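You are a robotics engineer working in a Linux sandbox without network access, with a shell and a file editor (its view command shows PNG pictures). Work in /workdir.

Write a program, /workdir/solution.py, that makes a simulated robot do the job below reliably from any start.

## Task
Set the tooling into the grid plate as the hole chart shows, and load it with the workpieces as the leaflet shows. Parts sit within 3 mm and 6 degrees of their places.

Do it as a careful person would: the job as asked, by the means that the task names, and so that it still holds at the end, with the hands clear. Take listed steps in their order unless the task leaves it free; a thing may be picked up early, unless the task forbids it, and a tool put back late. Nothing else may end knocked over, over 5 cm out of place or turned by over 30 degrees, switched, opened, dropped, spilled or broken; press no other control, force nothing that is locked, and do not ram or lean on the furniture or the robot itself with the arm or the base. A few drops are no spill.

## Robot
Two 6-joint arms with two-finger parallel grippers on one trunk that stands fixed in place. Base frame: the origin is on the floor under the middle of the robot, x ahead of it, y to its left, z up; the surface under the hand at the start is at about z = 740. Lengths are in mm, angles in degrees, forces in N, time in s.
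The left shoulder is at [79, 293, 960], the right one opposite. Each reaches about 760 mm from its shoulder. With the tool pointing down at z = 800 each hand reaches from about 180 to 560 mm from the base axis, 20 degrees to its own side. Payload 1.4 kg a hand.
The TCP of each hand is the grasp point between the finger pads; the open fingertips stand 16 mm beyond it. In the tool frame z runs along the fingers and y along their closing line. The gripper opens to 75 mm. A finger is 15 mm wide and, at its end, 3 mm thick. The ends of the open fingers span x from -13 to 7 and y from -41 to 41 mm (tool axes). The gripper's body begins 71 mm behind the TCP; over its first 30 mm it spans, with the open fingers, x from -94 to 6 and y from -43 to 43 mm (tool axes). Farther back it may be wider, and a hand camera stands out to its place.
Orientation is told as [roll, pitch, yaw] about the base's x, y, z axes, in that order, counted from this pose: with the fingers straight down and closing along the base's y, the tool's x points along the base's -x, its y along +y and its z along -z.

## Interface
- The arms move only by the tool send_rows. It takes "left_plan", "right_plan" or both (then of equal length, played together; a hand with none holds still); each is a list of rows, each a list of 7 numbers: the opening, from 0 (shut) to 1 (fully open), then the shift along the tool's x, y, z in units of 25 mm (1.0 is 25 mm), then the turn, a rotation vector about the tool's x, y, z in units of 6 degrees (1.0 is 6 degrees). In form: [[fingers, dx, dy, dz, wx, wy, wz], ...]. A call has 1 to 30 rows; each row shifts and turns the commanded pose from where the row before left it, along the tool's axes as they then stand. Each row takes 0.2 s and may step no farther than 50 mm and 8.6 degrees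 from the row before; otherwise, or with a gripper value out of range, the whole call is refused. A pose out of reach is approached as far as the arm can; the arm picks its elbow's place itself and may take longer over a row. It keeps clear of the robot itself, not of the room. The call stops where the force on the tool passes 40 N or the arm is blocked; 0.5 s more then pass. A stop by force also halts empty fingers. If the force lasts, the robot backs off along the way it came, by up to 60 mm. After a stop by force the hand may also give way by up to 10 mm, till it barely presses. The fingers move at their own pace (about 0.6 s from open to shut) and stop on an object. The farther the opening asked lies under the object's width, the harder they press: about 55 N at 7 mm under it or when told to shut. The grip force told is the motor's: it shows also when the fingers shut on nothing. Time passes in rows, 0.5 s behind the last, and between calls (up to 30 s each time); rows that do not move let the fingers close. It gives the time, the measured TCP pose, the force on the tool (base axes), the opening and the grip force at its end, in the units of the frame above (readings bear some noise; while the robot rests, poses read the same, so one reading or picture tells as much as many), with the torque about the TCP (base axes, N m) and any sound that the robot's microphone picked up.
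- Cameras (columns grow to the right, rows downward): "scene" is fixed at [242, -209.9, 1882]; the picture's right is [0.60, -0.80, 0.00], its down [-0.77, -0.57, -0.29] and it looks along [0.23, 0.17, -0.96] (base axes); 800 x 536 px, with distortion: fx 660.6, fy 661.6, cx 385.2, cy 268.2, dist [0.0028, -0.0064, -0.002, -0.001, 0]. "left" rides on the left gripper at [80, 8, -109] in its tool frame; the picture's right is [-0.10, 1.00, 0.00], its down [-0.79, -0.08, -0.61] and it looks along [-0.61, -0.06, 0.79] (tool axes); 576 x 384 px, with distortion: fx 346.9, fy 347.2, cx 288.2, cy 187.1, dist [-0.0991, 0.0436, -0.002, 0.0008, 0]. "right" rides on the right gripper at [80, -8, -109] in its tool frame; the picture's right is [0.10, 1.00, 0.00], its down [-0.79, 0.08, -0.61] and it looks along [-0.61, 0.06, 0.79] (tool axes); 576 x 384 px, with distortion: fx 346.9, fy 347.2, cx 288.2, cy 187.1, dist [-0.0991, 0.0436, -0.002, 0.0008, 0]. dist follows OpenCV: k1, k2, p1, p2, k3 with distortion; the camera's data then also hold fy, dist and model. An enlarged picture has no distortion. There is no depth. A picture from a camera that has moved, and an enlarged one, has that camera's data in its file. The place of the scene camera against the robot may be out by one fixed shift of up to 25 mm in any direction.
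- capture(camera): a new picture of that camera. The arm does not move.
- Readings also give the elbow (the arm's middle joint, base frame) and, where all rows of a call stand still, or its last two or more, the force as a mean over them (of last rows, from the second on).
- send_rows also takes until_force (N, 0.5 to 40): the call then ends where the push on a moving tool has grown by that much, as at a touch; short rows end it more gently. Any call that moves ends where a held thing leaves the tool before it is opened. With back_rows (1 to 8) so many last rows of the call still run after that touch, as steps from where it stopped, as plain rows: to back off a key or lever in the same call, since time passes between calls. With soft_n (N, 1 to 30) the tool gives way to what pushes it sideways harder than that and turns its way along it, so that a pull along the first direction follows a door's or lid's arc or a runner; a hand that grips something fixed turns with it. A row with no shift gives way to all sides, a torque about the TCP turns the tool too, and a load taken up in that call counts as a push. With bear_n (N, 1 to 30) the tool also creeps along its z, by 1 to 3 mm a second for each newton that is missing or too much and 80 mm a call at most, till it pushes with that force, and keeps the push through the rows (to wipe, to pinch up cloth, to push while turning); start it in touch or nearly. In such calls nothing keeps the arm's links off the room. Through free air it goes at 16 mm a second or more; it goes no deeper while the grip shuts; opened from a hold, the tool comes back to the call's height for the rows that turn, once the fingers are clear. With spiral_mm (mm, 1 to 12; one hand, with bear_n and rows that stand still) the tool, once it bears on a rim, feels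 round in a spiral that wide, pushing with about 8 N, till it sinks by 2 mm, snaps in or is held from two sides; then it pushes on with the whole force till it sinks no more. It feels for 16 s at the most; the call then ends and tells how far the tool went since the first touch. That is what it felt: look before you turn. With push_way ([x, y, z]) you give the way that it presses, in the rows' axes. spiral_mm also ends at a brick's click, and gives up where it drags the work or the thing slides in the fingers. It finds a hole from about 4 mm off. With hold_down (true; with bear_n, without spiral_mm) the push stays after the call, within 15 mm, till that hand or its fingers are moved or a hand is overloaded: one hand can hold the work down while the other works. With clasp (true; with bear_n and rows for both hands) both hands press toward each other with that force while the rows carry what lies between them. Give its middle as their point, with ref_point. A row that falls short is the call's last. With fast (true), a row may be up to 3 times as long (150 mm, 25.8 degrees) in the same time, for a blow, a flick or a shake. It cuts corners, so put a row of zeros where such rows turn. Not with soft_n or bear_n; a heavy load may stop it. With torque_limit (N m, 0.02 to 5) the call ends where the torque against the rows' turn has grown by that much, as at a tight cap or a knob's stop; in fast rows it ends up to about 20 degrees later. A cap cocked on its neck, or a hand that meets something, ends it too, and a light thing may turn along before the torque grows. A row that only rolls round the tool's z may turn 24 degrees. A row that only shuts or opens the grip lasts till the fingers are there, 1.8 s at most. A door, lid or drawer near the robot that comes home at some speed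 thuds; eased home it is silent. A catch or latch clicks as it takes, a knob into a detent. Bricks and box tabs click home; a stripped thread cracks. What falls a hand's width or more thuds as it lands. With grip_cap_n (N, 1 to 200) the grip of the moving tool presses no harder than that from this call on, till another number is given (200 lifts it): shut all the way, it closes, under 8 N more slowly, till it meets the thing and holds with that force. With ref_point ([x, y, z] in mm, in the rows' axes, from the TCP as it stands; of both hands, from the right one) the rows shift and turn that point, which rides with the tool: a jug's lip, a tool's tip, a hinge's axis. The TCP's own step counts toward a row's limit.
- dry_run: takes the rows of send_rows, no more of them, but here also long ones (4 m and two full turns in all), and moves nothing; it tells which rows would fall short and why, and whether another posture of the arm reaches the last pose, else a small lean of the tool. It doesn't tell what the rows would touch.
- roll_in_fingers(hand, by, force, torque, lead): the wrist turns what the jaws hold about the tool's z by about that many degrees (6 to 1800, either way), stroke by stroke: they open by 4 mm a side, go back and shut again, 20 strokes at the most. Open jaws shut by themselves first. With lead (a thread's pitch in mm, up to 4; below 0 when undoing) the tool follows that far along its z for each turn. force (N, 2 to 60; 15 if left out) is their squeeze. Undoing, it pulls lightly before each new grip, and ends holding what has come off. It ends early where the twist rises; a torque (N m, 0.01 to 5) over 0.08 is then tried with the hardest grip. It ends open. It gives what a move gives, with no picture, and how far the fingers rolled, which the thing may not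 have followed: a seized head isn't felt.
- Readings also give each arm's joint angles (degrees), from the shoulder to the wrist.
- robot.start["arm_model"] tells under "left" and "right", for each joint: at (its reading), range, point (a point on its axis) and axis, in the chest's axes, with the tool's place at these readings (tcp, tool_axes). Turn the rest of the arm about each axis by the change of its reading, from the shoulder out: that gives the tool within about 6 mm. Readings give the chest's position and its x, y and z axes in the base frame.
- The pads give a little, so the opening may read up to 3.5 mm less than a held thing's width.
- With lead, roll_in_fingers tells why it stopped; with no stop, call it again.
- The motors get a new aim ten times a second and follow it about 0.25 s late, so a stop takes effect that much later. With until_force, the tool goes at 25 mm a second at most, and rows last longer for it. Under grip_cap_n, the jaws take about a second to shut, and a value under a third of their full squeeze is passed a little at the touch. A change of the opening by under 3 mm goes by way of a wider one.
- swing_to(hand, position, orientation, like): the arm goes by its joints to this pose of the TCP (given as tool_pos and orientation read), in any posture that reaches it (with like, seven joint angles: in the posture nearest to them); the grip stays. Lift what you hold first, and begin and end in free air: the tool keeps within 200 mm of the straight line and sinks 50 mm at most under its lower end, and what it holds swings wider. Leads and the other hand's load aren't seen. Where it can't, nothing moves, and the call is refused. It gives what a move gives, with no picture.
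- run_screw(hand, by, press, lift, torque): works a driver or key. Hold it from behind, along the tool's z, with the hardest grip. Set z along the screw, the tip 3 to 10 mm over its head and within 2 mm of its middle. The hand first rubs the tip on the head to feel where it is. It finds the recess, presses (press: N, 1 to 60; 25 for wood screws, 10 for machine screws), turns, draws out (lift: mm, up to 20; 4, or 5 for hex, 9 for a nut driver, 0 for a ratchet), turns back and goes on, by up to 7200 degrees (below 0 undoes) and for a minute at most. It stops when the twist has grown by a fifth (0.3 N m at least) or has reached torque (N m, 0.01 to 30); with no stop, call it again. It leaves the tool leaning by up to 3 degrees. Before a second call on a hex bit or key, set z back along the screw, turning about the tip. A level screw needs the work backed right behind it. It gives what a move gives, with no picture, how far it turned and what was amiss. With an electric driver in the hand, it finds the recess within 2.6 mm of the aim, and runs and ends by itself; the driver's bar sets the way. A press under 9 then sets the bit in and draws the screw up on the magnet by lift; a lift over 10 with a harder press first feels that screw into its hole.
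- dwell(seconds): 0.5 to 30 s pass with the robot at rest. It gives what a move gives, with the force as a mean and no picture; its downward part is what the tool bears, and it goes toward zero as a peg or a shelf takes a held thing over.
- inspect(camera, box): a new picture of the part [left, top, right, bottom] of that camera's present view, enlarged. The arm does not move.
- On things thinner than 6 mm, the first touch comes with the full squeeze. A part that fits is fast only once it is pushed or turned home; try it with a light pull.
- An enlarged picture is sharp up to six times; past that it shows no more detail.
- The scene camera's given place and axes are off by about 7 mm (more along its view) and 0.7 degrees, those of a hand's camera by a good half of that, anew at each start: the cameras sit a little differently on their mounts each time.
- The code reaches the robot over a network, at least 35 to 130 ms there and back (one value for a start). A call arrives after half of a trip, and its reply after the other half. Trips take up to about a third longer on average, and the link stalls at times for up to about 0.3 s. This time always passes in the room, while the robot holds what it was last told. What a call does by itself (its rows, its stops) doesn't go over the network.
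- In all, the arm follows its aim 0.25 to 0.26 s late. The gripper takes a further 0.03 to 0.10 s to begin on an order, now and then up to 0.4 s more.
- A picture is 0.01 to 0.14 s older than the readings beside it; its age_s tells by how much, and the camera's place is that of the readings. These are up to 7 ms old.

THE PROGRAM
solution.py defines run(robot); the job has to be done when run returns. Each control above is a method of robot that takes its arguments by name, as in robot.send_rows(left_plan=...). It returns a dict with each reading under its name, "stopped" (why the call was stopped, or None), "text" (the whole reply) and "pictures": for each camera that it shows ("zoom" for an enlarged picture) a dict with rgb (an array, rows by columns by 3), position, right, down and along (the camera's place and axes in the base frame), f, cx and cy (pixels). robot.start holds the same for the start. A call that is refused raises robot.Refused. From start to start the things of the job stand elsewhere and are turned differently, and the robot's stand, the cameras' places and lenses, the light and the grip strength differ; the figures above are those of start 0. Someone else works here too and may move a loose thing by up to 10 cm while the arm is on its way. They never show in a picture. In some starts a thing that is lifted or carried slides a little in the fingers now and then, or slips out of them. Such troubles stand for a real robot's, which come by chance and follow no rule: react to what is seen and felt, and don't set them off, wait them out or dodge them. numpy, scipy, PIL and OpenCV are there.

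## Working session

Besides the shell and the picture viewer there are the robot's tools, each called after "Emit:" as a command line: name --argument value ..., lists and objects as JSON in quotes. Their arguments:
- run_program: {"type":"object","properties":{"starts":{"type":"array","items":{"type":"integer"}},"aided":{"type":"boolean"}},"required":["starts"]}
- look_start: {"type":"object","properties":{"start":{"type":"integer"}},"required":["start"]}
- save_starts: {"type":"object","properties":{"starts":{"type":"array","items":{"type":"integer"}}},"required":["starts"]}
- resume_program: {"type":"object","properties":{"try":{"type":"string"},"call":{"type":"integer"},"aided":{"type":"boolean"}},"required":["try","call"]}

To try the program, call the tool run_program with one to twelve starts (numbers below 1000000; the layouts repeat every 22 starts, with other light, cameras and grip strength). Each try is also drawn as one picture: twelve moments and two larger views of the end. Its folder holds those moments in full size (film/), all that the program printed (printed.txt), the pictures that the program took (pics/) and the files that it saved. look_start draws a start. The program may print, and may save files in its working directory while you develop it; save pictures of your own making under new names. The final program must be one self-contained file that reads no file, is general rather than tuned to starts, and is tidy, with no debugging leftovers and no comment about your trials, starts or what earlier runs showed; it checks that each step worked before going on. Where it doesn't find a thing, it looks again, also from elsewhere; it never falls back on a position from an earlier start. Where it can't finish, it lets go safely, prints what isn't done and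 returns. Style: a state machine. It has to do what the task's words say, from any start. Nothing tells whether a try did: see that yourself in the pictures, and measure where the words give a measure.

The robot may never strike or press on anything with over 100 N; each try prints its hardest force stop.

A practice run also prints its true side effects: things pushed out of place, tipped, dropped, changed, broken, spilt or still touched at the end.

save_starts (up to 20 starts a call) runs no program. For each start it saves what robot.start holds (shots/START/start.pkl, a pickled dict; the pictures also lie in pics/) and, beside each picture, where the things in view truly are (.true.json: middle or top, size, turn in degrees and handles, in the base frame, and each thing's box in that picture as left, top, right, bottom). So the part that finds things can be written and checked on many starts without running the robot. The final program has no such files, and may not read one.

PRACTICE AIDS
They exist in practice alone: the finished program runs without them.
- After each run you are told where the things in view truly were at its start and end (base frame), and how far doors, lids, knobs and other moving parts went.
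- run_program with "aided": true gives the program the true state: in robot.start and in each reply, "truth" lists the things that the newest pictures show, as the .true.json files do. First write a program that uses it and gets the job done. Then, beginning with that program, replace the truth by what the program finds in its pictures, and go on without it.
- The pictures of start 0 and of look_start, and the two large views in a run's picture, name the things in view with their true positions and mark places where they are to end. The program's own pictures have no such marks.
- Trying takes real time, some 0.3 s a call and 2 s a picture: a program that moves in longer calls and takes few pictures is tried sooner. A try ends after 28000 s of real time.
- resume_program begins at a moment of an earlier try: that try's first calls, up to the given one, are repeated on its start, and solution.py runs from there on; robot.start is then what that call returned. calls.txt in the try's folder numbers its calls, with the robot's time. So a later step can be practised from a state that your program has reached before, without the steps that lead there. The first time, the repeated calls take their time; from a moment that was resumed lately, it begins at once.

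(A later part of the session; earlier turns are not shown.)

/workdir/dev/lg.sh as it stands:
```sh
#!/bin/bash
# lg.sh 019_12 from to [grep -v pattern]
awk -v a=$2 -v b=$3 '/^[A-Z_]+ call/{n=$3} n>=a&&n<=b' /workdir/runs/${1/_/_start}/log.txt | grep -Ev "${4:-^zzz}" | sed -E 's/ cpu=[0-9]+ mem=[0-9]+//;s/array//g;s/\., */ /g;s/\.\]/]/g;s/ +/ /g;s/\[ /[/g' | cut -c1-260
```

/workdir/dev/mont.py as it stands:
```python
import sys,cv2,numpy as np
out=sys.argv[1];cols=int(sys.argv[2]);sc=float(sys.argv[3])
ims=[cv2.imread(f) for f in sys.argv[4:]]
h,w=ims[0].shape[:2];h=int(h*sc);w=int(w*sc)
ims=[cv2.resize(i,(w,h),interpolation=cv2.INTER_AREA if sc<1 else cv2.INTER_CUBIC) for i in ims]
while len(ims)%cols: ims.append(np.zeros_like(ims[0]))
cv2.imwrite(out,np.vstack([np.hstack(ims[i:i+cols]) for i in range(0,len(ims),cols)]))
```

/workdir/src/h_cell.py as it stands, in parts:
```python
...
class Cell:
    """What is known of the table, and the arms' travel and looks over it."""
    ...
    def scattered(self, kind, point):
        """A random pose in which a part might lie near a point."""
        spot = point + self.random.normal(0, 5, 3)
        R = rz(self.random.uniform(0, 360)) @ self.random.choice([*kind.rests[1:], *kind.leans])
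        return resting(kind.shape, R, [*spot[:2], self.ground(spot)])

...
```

```bash
cd /workdir && cat src/h_cell.py src/d_fit.py
```

```text
from g_plan import *  # dev
# ---------------------------------------------------- the table and looking at it

CLUTTER = Shape([("black", slab(3000, 3000, 0, 55))], spacing=500)
TRUNK = Shape([("black", slab(160, 160, 0, 700))], spacing=100)


def standing(shape, x=0.0, y=0.0, yaw=0.0):
    """A body whose own coordinates have their origin on the table at x, y."""
    return shape, pose(rz(yaw), [x, y, 0]) @ pose(p=shape.middle)


def resting(shape, R, point):
    return pose(R, point - (shape.corners @ R[2]).min() * EZ)


class Part:
    """A part of the job, where it was last seen."""

    def __init__(self, kind, T, support):
        self.kind, self.T, self.support = kind, T, support
        self.failures, self.urgent, self.tried = 0, None, []

    @property
    def body(self):
        return self.kind.shape, self.T


class Cell:
    """What is known of the table, and the arms' travel and looks over it."""

    def __init__(self, robot):
        self.rig, self.random = Rig(robot), np.random.default_rng(0)
        self.arms = list(self.rig.arms.values())
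        self.fixtures, self.parts, self.greys, self.tints = {}, [], {}, {}
        self.mat = slab(880, 1360, 0, 0)

    @property
    def trunk(self):
        left, right = (arm.model.base[:3, 3] * [1, 1, 0] for arm in self.arms)
        return pose(rz(heading(left - right) - 90), (left + right) / 2) @ pose(p=-self.arms[0].origin * EX)

    def things(self, without=None):
        return list(self.fixtures.values()) + [part.body for part in self.parts if part is not without]

    def ground(self, points):
        """Height of the table, the plate or a tray under each point."""
        heights = np.zeros(points.shape[:-1])
        for shape, T in list(self.fixtures.values())[:3]:
            over = (abs(apply(inverse(T), points)[..., :2]) < shape.half[:2]).all(-1)
            heights = np.where(over, shape.pieces[0][:, 2].max() + T[2, 3], heights)
        return heights

    def fit(self, shape, guess, views, reaches, without=None):
        """Fit a loose part's pose; sinking into the table, the plate or a tray counts against it."""
        fit = Fit(shape, guess, spread_of(4, 4, 4, 8, 8, 8), views, self.things(without), reaches)
        sunk = -gaps_to(self.things()[:3], placed_balls(fit.T, shape.pieces[0], 0), 0).min()
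        fit.support -= 0.08 * max(sunk - 3.5, 0)
        return fit

    def scattered(self, kind, point):
        """A random pose in which a part might lie near a point."""
        spot = point + self.random.normal(0, 5, 3)
        R = rz(self.random.uniform(0, 360)) @ self.random.choice([*kind.rests[1:], *kind.leans])
        return resting(kind.shape, R, [*spot[:2], self.ground(spot)])

    def robot_bodies(self):
        return [(shape, self.trunk @ T) for shape, T in (standing(PLATFORM, 40), standing(TRUNK))]

    def obstacles(self, without=None):
        return self.things(without) + self.robot_bodies()

    def go(self, arm, q, without=None, load=None, wary=False):
        """Travel to a posture; a wary arm keeps above anything that might lie about unseen."""
        waypoints = route(arm, q, [self.obstacles(without)] + wary * [[standing(CLUTTER)]], load)
        if waypoints is None:
            raise Stopped("there is no free way")
        arm.move(*waypoints, speed=25.0 if load else 40.0)

    def park(self, arm):
        if abs(arm.commanded - arm.parked).max() > 3:
            self.go(arm, arm.parked, wary=True)

    def take_post(self, arm, q):
        """Bring a hand's camera to rest in a posture; tells whether it got there."""
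        self.park(self.rig.other(arm))
        arm.grip = FULL_OPENING
        try:
            self.go(arm, q, wary=True)
        except Stopped as stop:
            REC.say("post", stop, q)  # dev
            arm.anchor()
            return False
        return True

    def posts(self, arm, tools, margin):
        """Of the tool poses, the postures that are within reach and clear, and their indices."""
        q = arm.model.angles(tools)
        chosen = np.flatnonzero((joint_room(q) > 2) & (q[:, 2] > -50) & (abs(q[:, 0]) < 75))
        room = clearance(arm, q[chosen], FULL_OPENING, self.obstacles() + [standing(CLUTTER)], margin)
        return q[chosen[room >= margin]], chosen[room >= margin]

    def views_for_plate(self):
        """Pictures that may show the plate: from the scene camera first, then from the hands."""
        for half, y in itertools.product((200, 140), (0, 150, -150, 280, -280)):
            yield self.rig.look("scene", slab(1.5 * half, 2 * half, 0, PLATE_TOP, at=(550, y)))
        for y, x in itertools.product((120, -120, 300, -300), range(440, 700, 40)):
            arm, target = self.arms[y < 0], np.array([x, y, PLATE_TOP])
            tools = looking_at(arm, target, heading(target - arm.model.base[:3, 3]), np.arange(65, 35, -5), 480)
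            postures = self.posts(arm, tools[tools[:, 0, 3] < 440], 40)[0]
            if len(postures) and self.take_post(arm, postures[0]):
                yield self.rig.look(arm.side)

    def find_plate(self):
        """Move the frame of reference onto the plate."""
        for view in self.views_for_plate():
            given = view.T
            if locate_by_lattice(view, trusted=False):
                middle, yaw = view.project(PLATE_TOP * EZ), heading((given @ inverse(view.T))[:3, 0])
                view.T = given
                self.rig.move_frame(inverse(pose(rz(yaw), view.at_height(middle, PLATE_TOP) * [1, 1, 0])))
                self.fixtures = {"plate": standing(PLATE), "tool tray": standing(TOOL_TRAY, 0, 272),
                                 "work tray": standing(WORK_TRAY, 0, -272),
                                 "chart": standing(CARD, 115, 230), "leaflet": standing(CARD, 115, -230)}
                return True
        return False

    def calibrate(self, arm, wanted=12):
        """Look at the plate from postures that differ as much as possible."""
        azimuth, elevation, distance, lift, roll = grid(range(-110, 111, 10), range(35, 76, 10),
                                                        (200, 260, 320, 400, 480), (5, 14), (-30, 0, 30))
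        visited, greys = [], []
        while len(arm.model.samples) < wanted and len(visited) < 2 * wanted:
            known = len(arm.model.samples)
            tools = looking_at(arm, PLATE_TOP * EZ, azimuth, elevation, distance, lift, roll)
            if known < 2:
                tools = tools[(distance >= 320) & (lift > 10) & (roll == 0)]
            q = self.posts(arm, tools, 45 if known < 4 else 25)[0]
            novelty = (norm((q[:, None] - visited) * [1.5, 1, 1, 1, 1, 0.7]).min(1) if visited
                       else -norm(q[:, 4:]))
            visited.append(q[np.argmax(novelty)])
            if self.take_post(arm, visited[-1]):
                view = self.rig.look(arm.side, HOLES, 50 if known < 4 else 20)
                measured = locate_by_lattice(view, trusted=known >= 4)
                if measured:
                    arm.model.learn(arm.q + arm.slack, *measured)
                    greys.append(plate_colour(view))
                    self.greys[arm.side] = np.median(greys, 0)
        REC.say("calibrated", len(arm.model.samples), len(visited))  # dev
        return len(arm.model.samples) >= wanted * 2 // 3

    def table_points(self, step):
        """Points of the table where a part could lie within reach."""
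        low, high = self.mat.min(0), self.mat.max(0)
        x, y = grid(np.arange(low[0], 210, step), np.arange(low[1], high[1], step))
        points = np.column_stack([x, y, 0 * x])
        reach = np.min([norm(points[:, :2] - arm.model.base[:2, 3]) for arm in self.arms], 0)
        return points[(apply(inverse(self.trunk), points)[:, 0] > 180) & (reach < 760)]

    def behind_card(self, points):
        local = CARD.middle + [apply(inverse(self.fixtures[name][1]), points) for name in ("chart", "leaflet")]
        return ((local[..., 0] > -2) & (abs(local[..., 1]) < CARD.half[1])).any(0)

    def survey(self, points):
        """Pictures that show each of the points from several sides."""
        options = []
        for arm in self.arms:
            bearing, reach, height, skew, elevation = grid(range(-70, 71, 14), (170, 260, 350, 440),
                                                           (290, 400), (-45, 0, 45), (55, 68, 81))
            bearing += self.random.uniform(-7, 7)
            eyes = (arm.model.base[:3, 3] * [1, 1, 0] + rz(bearing)[..., 0] * reach[:, None]
                    + height[:, None] * EZ)
            tools = looking_at(arm, eyes, bearing + skew, elevation, 0, 16)
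            options += [(arm, q) for q in self.posts(arm, tools, 30)[0]]
        cameras = np.array([arm.model.tool(q) @ arm.model.mount for arm, q in options])
        local, sight = apply(inverse(cameras), points), cameras[:, None, :3, 3] - points
        flat = local[..., :2] / np.maximum(local[..., 2:], 1)
        worth = (abs(flat[..., 0]) < 0.78) & (abs(flat[..., 1] + 0.31) < 0.19) & (unit(sight)[..., 2] > 0.66)
        worth = worth * np.minimum(420 / norm(sight), 1) ** 2
        worth /= worth.max(0) + 1e-9
        need, chosen = np.ones(len(points)), []
        while len(chosen) < 40 and (worth @ need).max() > 0.005 * len(points):
            best = np.argmax(worth @ need)
            chosen.append(options[best])
            need = np.maximum(need * (1 - 0.5 * worth[best]) - 0.1 * worth[best], 0)
            worth *= np.where(worth[best] > 0, np.minimum(angle_between(sight, sight[best]) / 25, 1), 1)
        views = []
        for arm, q in sorted(chosen, key=lambda option: (option[0].sign, option[0].sign * option[1][0])):
            if self.take_post(arm, q):
                views += [self.rig.inspect(arm.side, box) for box in ([0, 0, 0.52, 0.52], [0.48, 0, 1, 0.52])]
        return views

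    def vantages(self, arm, points, distances, count, without=None):
        """Visit postures from which an arm sees the points from different sides."""
        target, things = points.mean(0), self.things(without)
        skew, elevation, distance, roll = grid(range(-90, 91, 15), range(32, 83, 10), distances, (-30, 0, 30))
        azimuth = heading(target - arm.model.base[:3, 3]) + skew + self.random.uniform(-7, 7)
        tools = looking_at(arm, target, azimuth, elevation, distance, roll=roll)
        q, chosen = self.posts(arm, tools, 20)
        eyes = apply(tools[chosen], arm.model.mount[:3, 3])
        worth = np.array([1.01 - hidden_by(things, points, eye).mean() for eye in eyes]) ** 2 / distance[chosen]
        worth /= 1 + ((elevation[chosen] - 47) / 50) ** 2 + norm((q - arm.commanded) / 300) ** 2
        for _ in range(min(count + 2, len(q))):
            best = worth.argmax()
            worth *= np.minimum(angle_between(eyes - target, eyes[best] - target) / 50, 1)
            if count and self.take_post(arm, q[best]):
                count -= 1
                yield q[best]

    def close_views(self, arm, part):
        """Enlarged pictures of a part from two sides."""
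        points = apply(part.T, part.kind.shape.skin[::4, :3])
        return [self.register(self.rig.look(arm.side, points, 16))
                for _ in self.vantages(arm, points, (170, 220, 290, 380), 2, part)]

    def nearest_arm(self, point):
        return min(self.arms, key=lambda arm: norm(point - arm.model.base[:3, 3]))

    def register(self, view):
        """Correct the pose of a view by the plate's holes, if it shows enough of them."""
        shape, T = self.fixtures["plate"]
        if view.contains(view.project(HOLES)).sum() > 4:
            view.doubt = 0.02
            fit = Fit(shape, T, spread_of(1, 1, 1, 0.1, 0.1, 0.1), [view], self.things()[1:], (4, 2, 1))
            view.T, view.doubt = (T @ inverse(fit.T) @ view.T, 0.3) if fit.support > SURE else (view.T, 1.0)
        return view
from c_view import *  # dev
# -------------------------------------------------------------- outline fitting

SURE = 0.58


def hidden_by(bodies, points, eye):
    """Which points are hidden from the eye by any of the (shape, pose) bodies."""
    hidden = np.zeros(len(points), bool)
    sight = unit(points - eye)
    for shape, T in bodies:
        offset = T[:3, 3] - eye
        near = ~hidden & (offset @ offset - (sight @ offset) ** 2 < shape.radius ** 2)
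        if near.any():
            hidden[near] = shape.crossings((points[near] - T[:3, 3]) @ T[:3, :3], -offset @ T[:3, :3])[0]
    return hidden


class Edges:
    """The picture's edges on short lines across a shape's expected outline."""

    TAPS = np.arange(-11, 12)

    def __init__(self, view, shift, shape, T, reach, others):
        inside = view.contains(view.project(apply(T, shape.edges[:, :3])), 3)
        points, outward, bounding = shape.outline(apply(inverse(T), view.eye), wanted=inside)
        points, outward = apply(T, points), outward @ T[:3, :3].T
        seen = ~hidden_by(others + view.own_hand, points, view.eye)
        self.view, self.count = view, seen.sum()
        if self.count < 8:
            return
        points, outward, bounding = points[seen], outward[seen], bounding[seen]
        self.grain = view.depth(T[:3, 3]) / view.f
        self.step = max(reach / 9, 0.7 * self.grain)
        pixels, motion = view.project(points) + shift / self.grain, pixel_motion(view, points, T[:3, 3])
        along = unit((motion[..., :3] @ np.cross(outward, points - view.eye)[..., None])[..., 0])
        self.across = np.column_stack([-along[:, 1], along[:, 0]])
        self.motion = (self.across[:, None] @ motion)[:, 0] * self.grain
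        self.pixels = pixels  # dev
        stride = self.step / self.grain
        lines = pixels[:, None] + self.across[:, None] * self.TAPS[:, None] * stride
        colours = [view.sample(lines + along[:, None] * side * stride, stride) for side in (-1, 0, 1)]
        mean = sum(colours) / 3
        rise = norm(mean[:, 2:] - mean[:, :-2])
        before, peak, after = rise[:, :-2], rise[:, 1:-1], rise[:, 2:]
        strength = np.maximum(peak - 1.2 * norm(colours[2] - colours[0])[:, 2:-2], 0)
        self.weight = ((peak >= before) & (peak > after)) * strength ** 2 / (strength ** 2 + 7.0 ** 2)
        self.weight *= 0.4 + 0.6 * peak / (peak.max(1, keepdims=True) + 1e-3)
        between = np.clip((after - before) / np.maximum(4 * peak - 2 * (before + after), 1e-3), -0.5, 0.5)
        self.offset = (self.TAPS[2:-2] + between) * self.step

    def pull(self, expected, width):
        """For each line: how far its likely edge is from expected (mm), and how sure that is."""
        miss = self.offset - expected[:, None]
        odds = self.weight * np.exp(-0.5 * (miss / (width * self.step)) ** 2)
        total = odds.sum(1)
        return (odds * miss).sum(1) / (total + 1e-9), total / (total + 0.15)


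class Fit:
    """A shape's pose, refined until its outline lies on the edges of the views.

    The pose is drawn toward the guess as the covariance spread of its twist allows.
    """

    def __init__(self, shape, guess, spread, views, others=(), reaches=(5, 2.5, 1.2)):
        self.shape, self.T, self.spread, self.support = shape, guess, spread, 0.0
        self.shifts = {view: np.zeros(2) for view in views}
        for reach in reaches:
            edges = [Edges(view, self.shifts[view], shape, self.T, reach, list(others)) for view in views]
            self.edges = [e for e in edges if e.count >= 8]
            if not self.edges:
                self.support = 0.0
                return
            self.refine(guess, np.linalg.inv(spread))

    def refine(self, guess, stiffness):
        size = 6 + 2 * len(self.edges)
        prior = np.diag(np.repeat([0.0] * 3 + [e.view.doubt ** -2 for e in self.edges], 2))
        prior[:6, :6] = stiffness
        wanted = np.concatenate([difference(guess, self.T)] + [-self.shifts[e.view] for e in self.edges])
        x = np.zeros(size)
        slopes = [np.zeros((e.count, size)) for e in self.edges]
        for k, (J, e) in enumerate(zip(slopes, self.edges)):
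            J[:, :6], J[:, 6 + 2 * k:8 + 2 * k] = e.motion, e.across
        for width in (5, 4, 3, 2.2, 1.6, 1.2, 1.2):
            H, g, sure = prior.copy(), prior @ (wanted - x), []
            for J, e in zip(slopes, self.edges):
                miss, e.sure = e.pull(J @ x, width)
                weight = e.sure / (width * e.step * 1.2) ** 2
                H += (J.T * weight) @ J
                g += (J.T * weight) @ miss
                sure.append(e.sure)
            x += np.linalg.solve(H, g)
        self.T, self.spread = nudged(self.T, x[:6]), np.linalg.inv(H)[:6, :6]
        self.support = np.concatenate(sure).sum() / max(sum(map(len, sure)), 40)
        for e, shift in zip(self.edges, x[6:].reshape(-1, 2)):
            self.shifts[e.view] += shift


def spread_of(*sizes):
    return np.diag(np.square(np.array(sizes, float)))


def knurl_lead(view, T):
    """How much more ribbed a knob's side looks at its upper end than at its lower end."""
    eye = apply(inverse(T), view.eye)
    around, z = np.meshgrid(heading(eye) + np.arange(-45, 45.1, 1.5), np.outer([1, -1], np.arange(3, 6.6, 0.5)))
    side = np.stack([12 * np.cos(np.radians(around)), 12 * np.sin(np.radians(around)), z], -1)
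    light = np.log(view.sample(view.project(apply(T, side))).max(-1) + 10).reshape(2, -1, len(around[0])).mean(1)
    upper, lower = np.median(abs(light[:, 3:-3] - (light[:, 6:] + light[:, :-6]) / 2), 1)
    return (upper - lower) * (1 - unit(eye)[2] ** 2)
```

```bash
cd /workdir
dev/lg.sh 025_142 615 815 'glide\|settle' | cut -c1-190 | head -120
```

```text
PLAN call 615 t=970 orange knob at F2-J2
 plan 3.3 [('right', ([-50 -98 39]), ([-29 69 -28 -91 22 18]), ([8 29 50 -131 6 5]))] [3.33]
PICK call 615 t=970 orange knob at F2-J2
 settle [0.62 -2.85 2.17] load 0.0 -0.1
 sight 0.69 [-0.6 -1.27 0.8 ] 1 q3 -27
 align -0.37
 glide [-0.8 0.19 -0.85] [0.21 0.24 0.01] [-4.3 2.8 1.8]
 opening 22.6 of 24
 glide [0.81 -1.73 5.29] [-0.18 -0.34 -0.12] [1.4 -0.9 0.1]
CARRY call 623 t=986 orange knob at F2-J2
 hold 0.59 (first 0.56) [0.74 -0.96 0.32 0.15 0.44 -0.16] opening 22.6
 target [-50. -98. 39] True 2.5
PUT call 626 t=992 orange knob at F2-J2
 hold 0.58 (first 0.56) [0.18 0.01 -0.16 1.3 0.54 0.79] opening 22.6
 approach cost -2.4 way 1, reverse -1.6
 settle [0.09 1. -0.38] load 0.5 -0.1
 sight 0.37 [-0.3 0.78 1.84] 12 q3 58
 align 0.67
 sight 0.46 [1.8 -1.4 3.88] 12 q3 58
 align 1.94
 sight 0.50 [2.03 -1.45 3.8 ] 12 q3 58
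 align -0.30
 glide [4. 0.36 6.71] [0.47 -1.54 0.96] [-0.2 -0.8 2. ]
 glide [2.66 -0.65 2.04] [0.24 -0.67 0.71] [5.3 1.6 2.1]
 glide [2.65 -2.11 2.12] [0.58 -0.94 -0.06] [1.7 0.5 0.4]
 glide [4.58 -2.16 5.52] [0.78 -1.12 -0.32] [1.7 0.2 6. ]
 INSERT orange knob 0 rise 5.5 [8. 30. 52. -137. 6. 4] False
 glide [2.29 -0.35 4.77] [0.2 -0.64 -0.24] [2.1 1.1 -0.9]
PUT call 639 t=1012 orange knob at F2-J2
 hold 0.55 (first 0.54) [2.22 -0.02 2.17 0.56 1.12 0.52] opening 22.6
 approach cost -1.8 way 1, reverse -1.6
 settle [-0.92 1.01 -1.37] load 0.5 -0.1
 sight 0.39 [4.48 -0.13 4.86] 12 q3 58
 align 0.77
 sight 0.40 [3.08 -2.69 5.45] 12 q3 58
 align -1.25
 sight 0.37 [1.63 -1.42 1.78] 12 q3 58
 align -0.98
 sight 0.42 [-1.55 -3.38 7.53] 12 q3 58
 align 2.42
 sight 0.43 [-5.86 -5.09 8.4 ] 12 q3 58
 align 2.18
 sight 0.43 [-5.84 -4.97 8.34] 12 q3 58
 align -0.88
 glide [5.12 0.82 7.5 ] [1.03 -1.22 1.59] [-2.3 -0.5 5.5]
 glide [4.15 0.6 6.51] [1.22 -1.62 1.53] [1.1 -0.1 5.4]
 glide [4.39 0.41 8.37] [1.97 -1.39 0.63] [1.9 0.6 1.3]
 glide [8.28 -0.08 12.52] [2.53 -2.07 0.2 ] [1.1 1.1 4.9]
 INSERT orange knob 1 rise 12.5 [9. 30. 51. -139. 5. 3] False
 glide [1.08 -1.13 4.09] [0.11 -0.22 -0.17] [1.3 0.7 -2. ]
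PUT call 659 t=1036 orange knob at F2-J2
 hold 0.58 (first 0.52) [-0.15 -0.05 -0.21 0.2 -1.58 -0.02] opening 22.6
 approach cost 1.8 way 1, reverse 2.2
 settle [-1.85 0.45 -0.35] load 0.5 -0.6
 sight 0.24 [-5.45 -5.31 8.46] 12 q3 39
 align 0.72
 sight 0.24 [-1.7 -3.55 5.43] 12 q3 39
 align -0.47
 glide [4.43 0.58 7.73] [0.38 -1.31 0.14] [-1.7 0.3 6.3]
 glide [10.39 1.02 6.83] [0.5 -1.89 0.12] [-2.9 0.2 5.1]
 glide [6.22 -0.43 8.81] [0.57 -2.55 -0.13] [1.7 1.1 3.6]
 glide [10.91 0.33 12.62] [1.2 -2.68 -0.56] [4.1 0.5 4. ]
 INSERT orange knob 2 rise 12.6 [10. 30. 49. -136. 3. 3] False
 glide [2.44 -0.82 4.46] [0.18 -0.75 -0.21] [0.6 0.3 -2.7]
PUT call 670 t=1054 orange knob at F2-J2
 hold 0.60 (first 0.57) [0.14 0.04 -0.16 -0.41 0.17 0.36] opening 22.6
 approach cost 1.9 way 1, reverse 2.4
 settle [-0.46 0.96 -0.88] load 0.5 -0.2
 sight 0.48 [-5.55 -10.88 3.93] 12 q3 57
 align 7.07
 sight 0.51 [-9.05 -8.49 2.84] 12 q3 57
 align 1.08
 sight 0.47 [-6.43 -4.96 3.53] 12 q3 57
 align -2.91
 sight 0.43 [-2.3 -7.37 3.24] 12 q3 57
 align 1.23
 sight 0.50 [-3.27 -7.79 3.88] 12 q3 57
 align 1.79
 sight 0.62 [-2.19 -8.17 2.55] 5 q3 57
 align 2.14
 glide [2.75 -1.3 3.35] [-1.34 -1.08 0.23] [1.1 0.2 2.3]
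 glide [0.17 -2.14 2.32] [-1.38 -1.08 0.14] [0.9 0.5 0.8]
 glide [0.17 -2.1 4.07] [-1.16 -1.16 -0.15] [1.6 1.1 0.3]
 glide [4.96 -2.26 7.93] [-0.54 -1.7 -0.6 ] [1.3 0.7 3.8]
 INSERT orange knob 3 rise 7.9 [11. 28. 50. -132. 1. 3] False
 glide [3.78 0.19 7.08] [0.28 -1.11 -0.01] [1.6 0.8 -2.1]
PUT call 690 t=1079 orange knob at F2-J2
 hold 0.60 (first 0.57) [0.09 -0.05 0.23 1.14 1.44 0.56] opening 22.6
 approach cost 4.3 way 1, reverse 5.0
 settle [-1.35 -0.49 -2.32] load 0.5 -0.1
 sight 0.41 [-6.06 -10.64 4.33] 12 q3 58
 align -0.21
 glide [2.74 -1.06 3.63] [0.13 -0.97 -0.06] [-0.3 -1.1 2.5]
 glide [0.01 -1.85 2.18] [0.09 -0.78 -0.11] [1.9 -0.4 3.8]
 glide [-0.43 -2.79 3.56] [0.76 -0.39 -0.84] [-0.4 0. -0.2]
 glide [5.62 -2.31 7.68] [1.51 -1.49 -1.08] [1.4 0.3 6. ]
 INSERT orange knob 4 rise 7.7 [10. 29. 51. -136. 3. 1] False
 glide [2.6 0.22 5.68] [0.25 -0.79 -0.04] [3.4 0.2 -3. ]
PUT call 699 t=1096 orange knob at F2-J2
 hold 0.59 (first 0.57) [0.2 -0.06 -0.37 -0.04 -0.06 0.02] opening 22.6
 approach cost 4.4 way 1, reverse 5.1
 settle [0.39 0.72 -0.37] load 0.5 -0.2
 sight 0.24 [-3.17 -8.25 1. ] 12 q3 40
 align 0.60
 sight 0.26 [-5.45 -5.5 1.58] 12 q3 40
 align -0.83
 sight 0.24 [-3.56 -8.95 1.18] 12 q3 40
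 align -0.84
 sight 0.23 [-0.8 -7.36 4.19] 12 q3 40
 align -0.78
 sight 0.23 [-2.22 -8.85 -0.12] 12 q3 40
 align -0.49
 glide [0.38 0.51 3.04] [0.13 -0.21 -0.06] [-2. -0.8 4.1]
 glide [1.18 0.03 2.83] [0.2 -0.51 -0.16] [-4.4 -0.9 6.2]
 glide [1.29 -3.06 3.72] [0.11 -1.15 -0.68] [2.2 0.8 2.6]
 glide [6.32 -2.28 7.58] [0.67 -1.41 -1. ] [1.8 -0.2 4.6]
 INSERT orange knob 5 rise 7.6 [10. 29. 51. -135. 2. 2] False
 glide [3.77 0.5 5.31] [0.42 -0.56 -0.18] [0.7 -0.4 -3.1]
CARRY call 716 t=1118 orange knob at F2-J2
 hold 0.60 (first 0.58) [-0.24 0.06 -0.07 1.51 -1.3 0.29] opening 22.6
```

```bash
cd /workdir && ls runs/025_start142/pics | sed -n '1,3p' && python dev/mont.py /tmp/m.png 3 0.8 runs/025_start142/pics/628_zoom.png runs/025_start142/pics/632_zoom.png runs/025_start142/pics/644_zoom.png runs/025_start142/pics/650_zoom.png runs/025_start142/pics/626_zoom.png runs/025_start142/pics/639_zoom.png 2>&1 | tail -2; ls runs/025_start142/pics | awk -F_ '$1>=620 && $1<=660' | tr '\n' ' '
```

```text
000_left.json
000_left.png
000_right.json
cv2.error: OpenCV(4.12.0) /io/opencv/modules/imgproc/src/resize.cpp:4208: error: (-215:Assertion failed) !ssize.empty() in function 'resize'

623_zoom.json 623_zoom.png 626_zoom.json 626_zoom.png 628_zoom.json 628_zoom.png 636_zoom.json 636_zoom.png 638_zoom.json 638_zoom.png 640_zoom.json 640_zoom.png 644_zoom.json 644_zoom.png 650_zoom.json 650_zoom.png 653_zoom.json 653_zoom.png 655_zoom.json 655_zoom.png 
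```

```bash
cd /workdir && cat src/c_view.py src/e_arm.py
```

```text
from b_shapes import *  # dev
# --------------------------------------------------------------------- pictures


def reported_pose(picture):
    axes = np.array([picture["right"], picture["down"], picture["along"]]).T
    return pose(Rotation.from_matrix(axes).as_matrix(), picture["position"])


class View:
    """A picture without distortion, and the pose of the camera that took it."""

    def __init__(self, picture, camera, T):
        self.rgb = np.ascontiguousarray(picture["rgb"], np.uint8)
        self.f, self.middle = picture["f"], np.array([picture["cx"], picture["cy"]])
        self.size = np.array(self.rgb.shape[1::-1])
        self.camera, self.T = camera, T
        self.doubt, self.own_hand, self.levels = 1.0, [], [self.rgb]

    @property
    def eye(self):
        return self.T[:3, 3]

    def depth(self, points):
        return (points - self.eye) @ self.T[:3, 2]

    def project(self, points):
        local = (points - self.eye) @ self.T[:3, :3]
        return self.middle + self.f * local[..., :2] / np.maximum(local[..., 2:], 1.0)

    def contains(self, pixels, border=2):
        return ((pixels >= border) & (pixels <= self.size - 1 - border)).all(-1)

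    def rays(self, pixels):
        flat = (pixels - self.middle) / self.f
        return flat @ self.T[:3, :2].T + self.T[:3, 2]

    def at_height(self, pixels, z):
        rays = self.rays(pixels)
        return self.eye + rays * (z - self.eye[2]) / np.minimum(rays[..., 2:], -1e-3)

    def sample(self, pixels, blur=1.0):
        """Colours at a two-dimensional array of pixels, smoothed over about blur pixels."""
        level = int(np.clip(np.log2(blur) + 0.3, 0, 4))
        while len(self.levels) <= level:
            self.levels.append(cv2.pyrDown(self.levels[-1]))
        return cv2.remap(self.levels[level], (pixels / 2 ** level).astype(np.float32), None,
                         cv2.INTER_LINEAR, borderMode=cv2.BORDER_REPLICATE).astype(np.float32)


def dark_spots(view):
    """Middles (pixels) of the dark round spots that have the size of the plate's holes."""
    grey = cv2.GaussianBlur(view.rgb.astype(np.float32).mean(2), (0, 0), 0.7)
    light = grey / (1 + cv2.morphologyEx(grey, cv2.MORPH_CLOSE, np.ones((41, 41), np.uint8)))
    count, labels, boxes, _ = cv2.connectedComponentsWithStats((light < 0.66).astype(np.uint8))
    spots = []
    for label, (x, y, w, h, area) in enumerate(boxes):
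        if area < 6 or max(w, h) > 45 or not view.contains(np.array([[x, y], [x + w, y + h]])).all():
            continue
        window = np.s_[y - 2:y + h + 2, x - 2:x + w + 2]
        near = cv2.dilate((labels[window] == label).astype(np.uint8), np.ones((3, 3), np.uint8))
        m = cv2.moments(np.clip((0.82 - light[window]) / 0.25, 0, 1) * near)
        spread = np.array([[m["mu20"], m["mu11"]], [m["mu11"], m["mu02"]]]) / m["m00"]
        middle = np.array([m["m10"], m["m01"]]) / m["m00"] + [x - 2, y - 2]
        flat = view.at_height(middle + [[0, 0], [1, 0], [0, 1]], PLATE_TOP)[:, :2]
        scale = (flat[1:] - flat[0]).T
        across = 4 * np.sqrt(np.abs(np.linalg.eigvalsh(scale @ spread @ scale.T)))
        filled = m["m00"] / (4 * np.pi * np.sqrt(abs(np.linalg.det(spread))) + 1e-9)
        if filled > 0.88 and across[0] > 5.5 and across[1] < 13:
            spots.append(middle)
    return np.array(spots).reshape(-1, 2)


def largest_lattice(points):
    """The largest square lattice of the plate's pitch among points: {cell: index}."""
    tree, best = cKDTree(points), {}
    around = np.array(list(itertools.product((-1, 0, 1), repeat=2)))
    for seed, point in enumerate(points):
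        step = points[tree.query(point, 2)[1][-1] % len(points)] - point
        if seed in best.values() or not 0.75 < norm(step) / PITCH < 1.2:
            continue
        axes = rz((heading(step) + 45) % 90 - 45)[:2, :2] * PITCH
        gaps, nearest = tree.query(point + around @ axes.T)
        cells = {tuple(c): i for c, gap, i in zip(around, gaps, nearest) if gap < 8}
        for _ in range(9):
            if len(cells) < 7:
                break
            H = cv2.findHomography(np.array(list(cells), float), points[list(cells.values())])[0]
            if H is None:
                break
            wider = np.unique((np.array(list(cells))[:, None] + around).reshape(-1, 2), axis=0)
            gaps, nearest = tree.query(cv2.perspectiveTransform(wider[None].astype(float), H)[0])
            cells = {tuple(c): i for c, gap, i in zip(wider, gaps, nearest) if gap < 1.6}
        best = max(best, cells, key=len)
    return best


def pixel_motion(view, points, about):
    """How points move in the picture per unit of their twist about a given point."""
    local = (points - view.eye) @ view.T[:3, :3]
    shift = view.T[:3, :2].T - local[:, :2, None] / local[:, 2, None, None] * view.T[:3, 2]
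    shift = shift * view.f / local[:, 2, None, None]
    return np.concatenate([shift, np.radians(np.cross((points - about)[:, None], shift))], -1)


def locate_by_lattice(view, trusted):
    """Camera pose and its covariance from the plate's holes, or None.

    Which hole is which follows from the lattice's extent or, if the view's pose is
    trusted, from that pose.
    """
    spots = dark_spots(view)
    flat = view.at_height(spots, PLATE_TOP)[:, :2]
    cells = largest_lattice(flat) if len(spots) >= 20 else {}
    if len(cells) < 20:
        return None
    index, used = np.array(list(cells)), list(cells.values())
    if (np.ptp(index, axis=0) == [6, 8]).all():
        index = index - index.min(0) - [3, 4]
    else:
        offset = (flat[used] / PITCH - index).mean(0)
        index = index + np.round(offset)
        if not trusted or abs(offset - np.round(offset)).max() > 0.3 or (abs(index) > [3, 4]).any():
            return None
    holes = np.column_stack([index * PITCH, np.full(len(index), PLATE_TOP)])
    M = cv2.estimateAffinePartial2D(flat[used], index * PITCH, method=cv2.LMEDS)[0]
    view.T = pose(rz(heading(M[:, 0])), [*M[:, 2], 0]) @ view.T
    upward = view.T[2, :3]
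    for round_ in range(10):
        miss = spots[used] - view.project(holes)
        trust = 1 / (1 + (round_ > 4) * (norm(miss) / 0.3) ** 2)
        J = -(pixel_motion(view, holes, view.eye) * trust[:, None, None]).reshape(-1, 6)
        view.T = nudged(view.T, np.linalg.lstsq(J, (miss * trust[:, None]).ravel(), rcond=None)[0])
    if np.median(norm(miss)) > 0.5 or angle_between(upward, view.T[2, :3]) > 15:
        return None
    return view.T, np.linalg.inv(J.T @ J) * 0.15 ** 2


def plate_colour(view):
    between = np.column_stack(grid(np.arange(-1.5, 2) * PITCH, np.arange(-2.5, 3) * PITCH, PLATE_TOP))
    return np.median(view.sample(view.project(between)[None], 2)[0], 0)
from c_view import *  # dev
# ------------------------------------------------------------------------- arms

FULL_OPENING, TABLE_HEIGHT = 75.0, 740.0


class Stopped(Exception):
    """A move ended before its last row."""


class Arm:
    """One arm: its readings, its commanded pose and its moves through joint space."""

    FRICTION = np.array([0.3, 1.1, -0.8, 0.7, 0.65, 0.6])

    def __init__(self, rig, side):
        self.rig, self.side = rig, side
        self.sign = 1 if side == "left" else -1
        start = rig.robot.start
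        self.origin = np.array(start["chest position"]) + [*start["arm_model"][side]["point"][0][:2], 0]
        self.q, self.slack, self.grip, self.load = None, np.zeros(6), FULL_OPENING, 0.0
        self.read(start)
        self.aim = self.reading
        mount = inverse(shifted(self.reading, self.origin)) @ reported_pose(start["pictures"][side])
        self.model = Calibration(pose(p=self.origin - TABLE_HEIGHT * EZ), mount)
        self.parked = np.array([80.0 * self.sign, 0, 20, -20, 0, 0])

    def read(self, reply):
        """Take over the readings; joint angles and tool pose refine each other."""
        def value(name):
            return np.array(reply[f"{self.side}_{name}"], float)

        R = Rotation.from_euler("xyz", value("orientation"), degrees=True).as_matrix()
        q = np.delete(value("joint angles"), 2) - [0, 0, 90, 90, 90, 0]
        self.update(pose(R @ DOWN, value("tool_pos")), q * [-self.sign, 1, 1, 1, self.sign, self.sign], 1.0)
        self.opening, self.force = float(value("opening")), value("ft_force")

    def update(self, tool, q, trust):
        self.reading = shifted(tool, -self.origin)
        weight = np.repeat([0.4, 1, trust], [3, 3, 6])
        miss = np.concatenate([difference(self.reading, forward(q)), np.zeros(6)])
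        q = q + np.linalg.lstsq(np.vstack([jacobian(q), np.eye(6)]) * weight[:, None], miss * weight,
                                rcond=None)[0]
        if self.q is not None:
            self.slack = np.clip(self.slack + self.q - q, -Calibration.PLAY, Calibration.PLAY)
        self.q = q

    @property
    def tool(self):
        return self.model.tool(self.q + self.slack)

    @property
    def drag(self):
        """How far each joint trails its command while it turns."""
        return np.array([0.15, 0.27 + 0.048 * weight_torque(self.q)[1], 0.52, 0.78, 0.55, 0.5])

    @property
    def commanded(self):
        q = backward(self.aim)
        return q - strain(q, self.load * EZ)

    def play(self, postures, **options):
        """Command one posture after the other, a row each, with an allowance for the load (N)."""
        rows, postures = [], np.array(postures)
        for T in forward(postures + strain(postures, self.load * EZ)):
            step = inverse(self.aim) @ T
            shift, twist = step[:3, 3].round(1), turn_vector(step[:3, :3]).round(2)
            self.aim = self.aim @ pose(turn(twist), shift)
            rows.append([float(x) for x in (self.grip / FULL_OPENING, *shift / 25, *twist / 6)])
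        for first in range(0, len(rows), 30):
            reply = self.rig.call("send_rows", **{f"{self.side}_plan": rows[first:first + 30]}, **options)
            if reply["stopped"] or "out of reach" in reply["text"]:
                self.aim = self.reading
                raise Stopped(reply["stopped"] or "out of reach")

    def steps(self, waypoints, speed=40.0):
        """Postures for rows that pass through the waypoints at speed mm a row."""
        postures = [self.commanded]
        for q in waypoints:
            line = np.linspace(postures[-1], q, 13)
            T = forward(line)
            move = difference(T[1:], T[:-1]) * 12
            count = max(norm(move[:, :3]).max() / speed, norm(move[:, 3:]).max() / min(8, speed / 2), 1)
            postures += list(np.linspace(postures[-1], q, int(np.ceil(count)) + 1)[1:])
        return postures[1:]

    def move(self, *waypoints, speed=40.0):
        self.play(self.steps(waypoints, speed) + [waypoints[-1]])

    def anchor(self):
        """Set the commanded pose absolutely, which ends the drift of relative rows."""
        angles = Rotation.from_matrix(self.aim[:3, :3] @ DOWN).as_euler("xyz", degrees=True).round(1)
        position = (self.aim[:3, 3] + self.origin).round(1)
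        try:
            self.rig.call("swing_to", hand=self.side, position=position.tolist(), orientation=angles.tolist())
        except self.rig.robot.Refused:
            return
        self.aim = pose(Rotation.from_euler("xyz", angles, degrees=True).as_matrix() @ DOWN,
                        position - self.origin)

    def set_grip(self, opening, **options):
        self.grip = float(np.clip(opening, 0, FULL_OPENING))
        self.play([self.commanded], **options)


class Rig:
    """The robot's two arms and three cameras."""

    def __init__(self, robot):
        self.robot = robot
        self.arms = {side: Arm(self, side) for side in ("left", "right")}
        self.scene_camera = shifted(reported_pose(robot.start["pictures"]["scene"]), -TABLE_HEIGHT * EZ)

    def call(self, control, **arguments):
        reply = getattr(self.robot, control)(**arguments)
        for arm in self.arms.values():
            arm.read(reply)
        return reply

    def other(self, arm):
        return self.arms["right" if arm.side == "left" else "left"]

    def move_frame(self, T):
        self.scene_camera = T @ self.scene_camera
        for arm in self.arms.values():
            arm.model = Calibration(T @ arm.model.base, arm.model.mount)

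    def camera_pose(self, camera):
        arm = self.arms.get(camera)
        return arm.tool @ arm.model.mount if arm else self.scene_camera

    def look(self, camera, points=None, margin=0.0):
        """A picture of the whole view, or one enlarged to the points with a margin (mm)."""
        whole = View(self.robot.start["pictures"][camera], camera, self.camera_pose(camera))
        middle, half = whole.size / 2, whole.size / 2
        if points is not None:
            points = np.reshape(points, (-1, 3))
            pad = (margin * whole.f / np.maximum(whole.depth(points), 30))[:, None]
            low, high = (whole.project(points) - pad).min(0), (whole.project(points) + pad).max(0)
            half = half * np.clip(((high - low) / whole.size).max(), 1 / 6, 1)
            flat = ((low + high) / 2 - whole.middle) / whole.f
            bulge = self.robot.start["pictures"][camera]["dist"][0] * min(flat @ flat, 0.7)
            middle = np.clip(whole.middle + flat * whole.f * (1 + bulge), half, whole.size - half)
        return self.inspect(camera, np.ravel([middle - half, middle + half] / whole.size))

    def inspect(self, camera, shares):
        """An enlarged picture of a box that is given in shares of the whole view."""
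        size = self.robot.start["pictures"][camera]["rgb"].shape[1::-1]
        box = np.round(np.multiply(shares, 2 * size)).astype(int).tolist()
        picture = self.robot.inspect(camera=camera, box=box)["pictures"]["zoom"]
        arm = self.arms.get(camera)
        if arm:
            arm.update(reported_pose(picture) @ inverse(arm.model.given_mount), arm.q, 0.1)
        view = View(picture, camera, self.camera_pose(camera))
        view.own_hand = fingers_at(arm.tool, arm.opening + 0.6) if arm else []
        REC.note(view=view.T, tag=REC.tag, tool=arm and arm.tool, op=arm and arm.opening)  # dev
        return view


def looking_at(arm, target, azimuth, elevation, distance, lift=12.0, roll=0.0):
    """Tool poses whose camera sees target, lift degrees off its axis, away from the fingers."""
    R = rz(azimuth) @ ry(elevation)
    axes = R @ rx(roll) @ ry(-np.asarray(lift)) @ np.array([[0, 0, 1], [1, 0, 0], [0, 1, 0.0]])
    return pose(axes, target - R[..., 0] * np.asarray(distance)[..., None]) @ inverse(arm.model.mount)
```

```bash
cd /workdir && python dev/mont.py /tmp/m.png 3 0.9 runs/025_start142/pics/{626,628,636,644,650,655}_zoom.png 2>&1 | tail -2
```

```text
(no output)
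```

View /tmp/m.png

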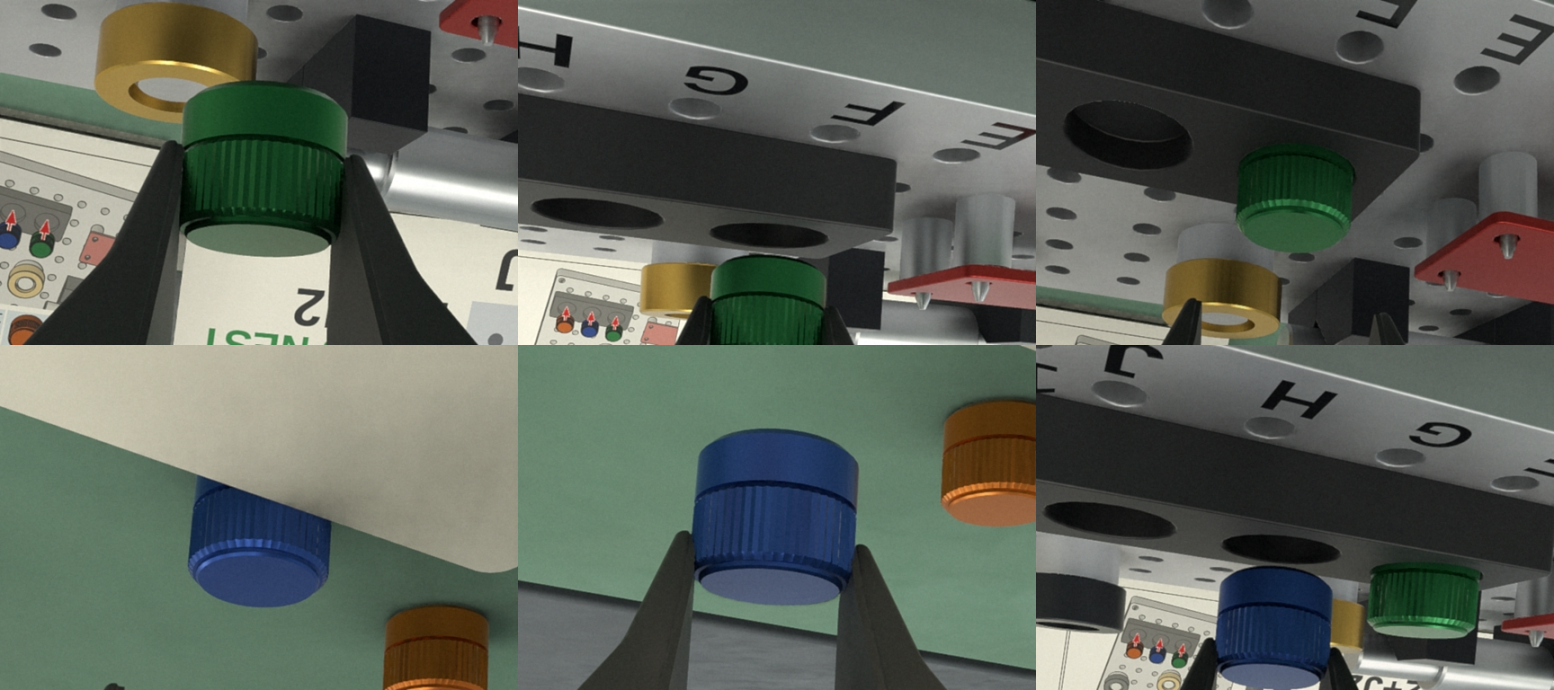

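```bash
cd /workdir && cat dev/v.py | head -70; cat dev/rec.py
```

```text
"""v.py run tag kindsubstr [from] [count] : montage of the views behind notes"""
import sys;sys.path.insert(0,'/workdir/dev')
from ld import *
from l_run import *
import glob,time
REC.say=lambda *a:None
def events(run):
    L=base.load(run);V=[];last=None;world=None
    for e in L:
        if e[1]=='inspect': last=e
        if e[1]=='note':
            n=e[2]
            if 'view' in n: V.append((last,n))
            elif n.get('tag')=='world': world=n
            elif n.get('tag') in('measured','held','shown','sight'): yield e[0],n,V[len(V)-n.get('views',1):],world
def mk(run,x):
    last,n=x;v=View(base.pic(run,last),last[2]['camera'],n['view']);v.note=n;v.n=last[0];v.truth=last[3].get('truth')
    if n.get('tool') is not None: v.own_hand=fingers_at(n['tool'],n['op']+.6)
    return v
def crop(v,shape,T,size=300,pad=1.25,draw=True):
    c=v.project(T[:3,3]);r=shape.radius*pad*v.f/v.depth(T[:3,3]);s=size/2/r
    w=copy.copy(v);w.rgb=cv2.warpAffine(v.rgb,np.array([[s,0,size/2-s*c[0]],[0,s,size/2-s*c[1]]]),(size,size),flags=cv2.INTER_CUBIC);w.f=v.f*s;w.middle=(v.middle-c)*s+size/2
    return overlay(w,[(shape,T)] if draw else [])
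def cell_at(run,w,c=None):
    c=c or bare_cell(run)
    for a in c.arms: a.model.__dict__.update(w['m'][a.side]);a.aim,a.grip,a.load,a.q,a.slack=w['arms'][a.side];a.reading=forward(a.q)
    S=dict(zip(w['fx'],(PLATE,TOOL_TRAY,WORK_TRAY,CARD,CARD)));c.fixtures={n:(S[n],T) for n,T in w['fx'].items()}
    c.parts=[Part(KINDS[k],T,.7) for k,T,f in w['parts']];c.greys,c.tints,c.mat=w['greys'],w['tints'],w['mat'];return c
def bare_cell(run):
    class Rb: start=dict(pickle.load(open(run+'/log.pkl','rb'))[3]);Refused=KeyError
    return Cell(Rb)
if __name__=='__main__':
    ims=[];lab=[];draw='-n' not in sys.argv
    for a in sys.argv[1:]:
        if a=='-n': continue
        r,tag,k,*rest=a.split(':');frm,cnt=[int(x) for x in rest]+[0,99][len(rest):];run='runs/'+r.replace('_','_start')
        for n,note,V,_ in events(run):
            if n>=frm and note['tag'].startswith(tag) and k in note['k']+'$' and cnt>0:
                cnt-=1
                for x in V[:3]: v=mk(run,x);ims.append(crop(v,KINDS[note['k']].shape,note['T'],draw=draw));lab.append('%s %d'%(note['tag'][0],v.n))
    mont(ims[:24],6 if len(ims)>12 else 4,(240,240) if len(ims)>12 else None,labels=lab)
import sys,pickle,time,traceback
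np.set_printoptions(precision=2,suppress=True,linewidth=200)
class Rec:
    def __init__(s,robot):
        global REC;REC=s;s.tag='';s.txt=open('log.txt','w')
        s.r=robot;s.start=robot.start;s.Refused=robot.Refused;s.f=open('log.pkl','wb');s.n=0;s.truth=robot.start.get('truth');s.t=0;s.put('start',{},robot.start)
    def put(s,name,kw,r,dt=0):
        s.truth=r.get('truth',s.truth);s.t=r.get('time_s',s.t);s.last=r
        r=dict(r);r['pictures']={c:{k:v for k,v in p.items() if k!='rgb'} for c,p in r.get('pictures',{}).items()}
        pickle.dump((s.n,name,kw,r,dt),s.f);s.f.flush();s.n+=1
    def note(s,**kw):
        pickle.dump((s.n-1,'note',kw,{},0),s.f);s.f.flush()
    def say(s,*a):
        print(*a,file=s.txt,flush=True)
    def state(s,job,st):
        import resource
        s.tag=st.name;s.say('%s call %d t=%.0f cpu=%.0f mem=%d'%(st.name,s.n-1,s.t,time.process_time(),resource.getrusage(0).ru_maxrss/1024),job.place.name if job.place else '')
        c=job.cell
        if st.name in('CHOOSE','PLAN','SEARCH','SURVEY'):
            s.note(tag='world',state=st.name,m={a.side:dict(a.model.__dict__) for a in c.arms},fx={n:T for n,(_,T) in c.fixtures.items()},parts=[(p.kind.name,p.T,p.failures) for p in c.parts],greys=c.greys,tints=c.tints,mat=c.mat,
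              filled=[c.parts.index(p.part) if p.part else None for p in job.places],place=job.places.index(job.place) if job.place else None,part=c.parts.index(job.part) if job.part in c.parts else None,
              arms={a.side:(a.aim,a.grip,a.load,a.q,a.slack) for a in c.arms},scene=c.rig.scene_camera)
    def __getattr__(s,name):
        def f(**kw):
            t=time.time();r=getattr(s.r,name)(**kw);s.put(name,kw,r,time.time()-t);return r
        return f
```

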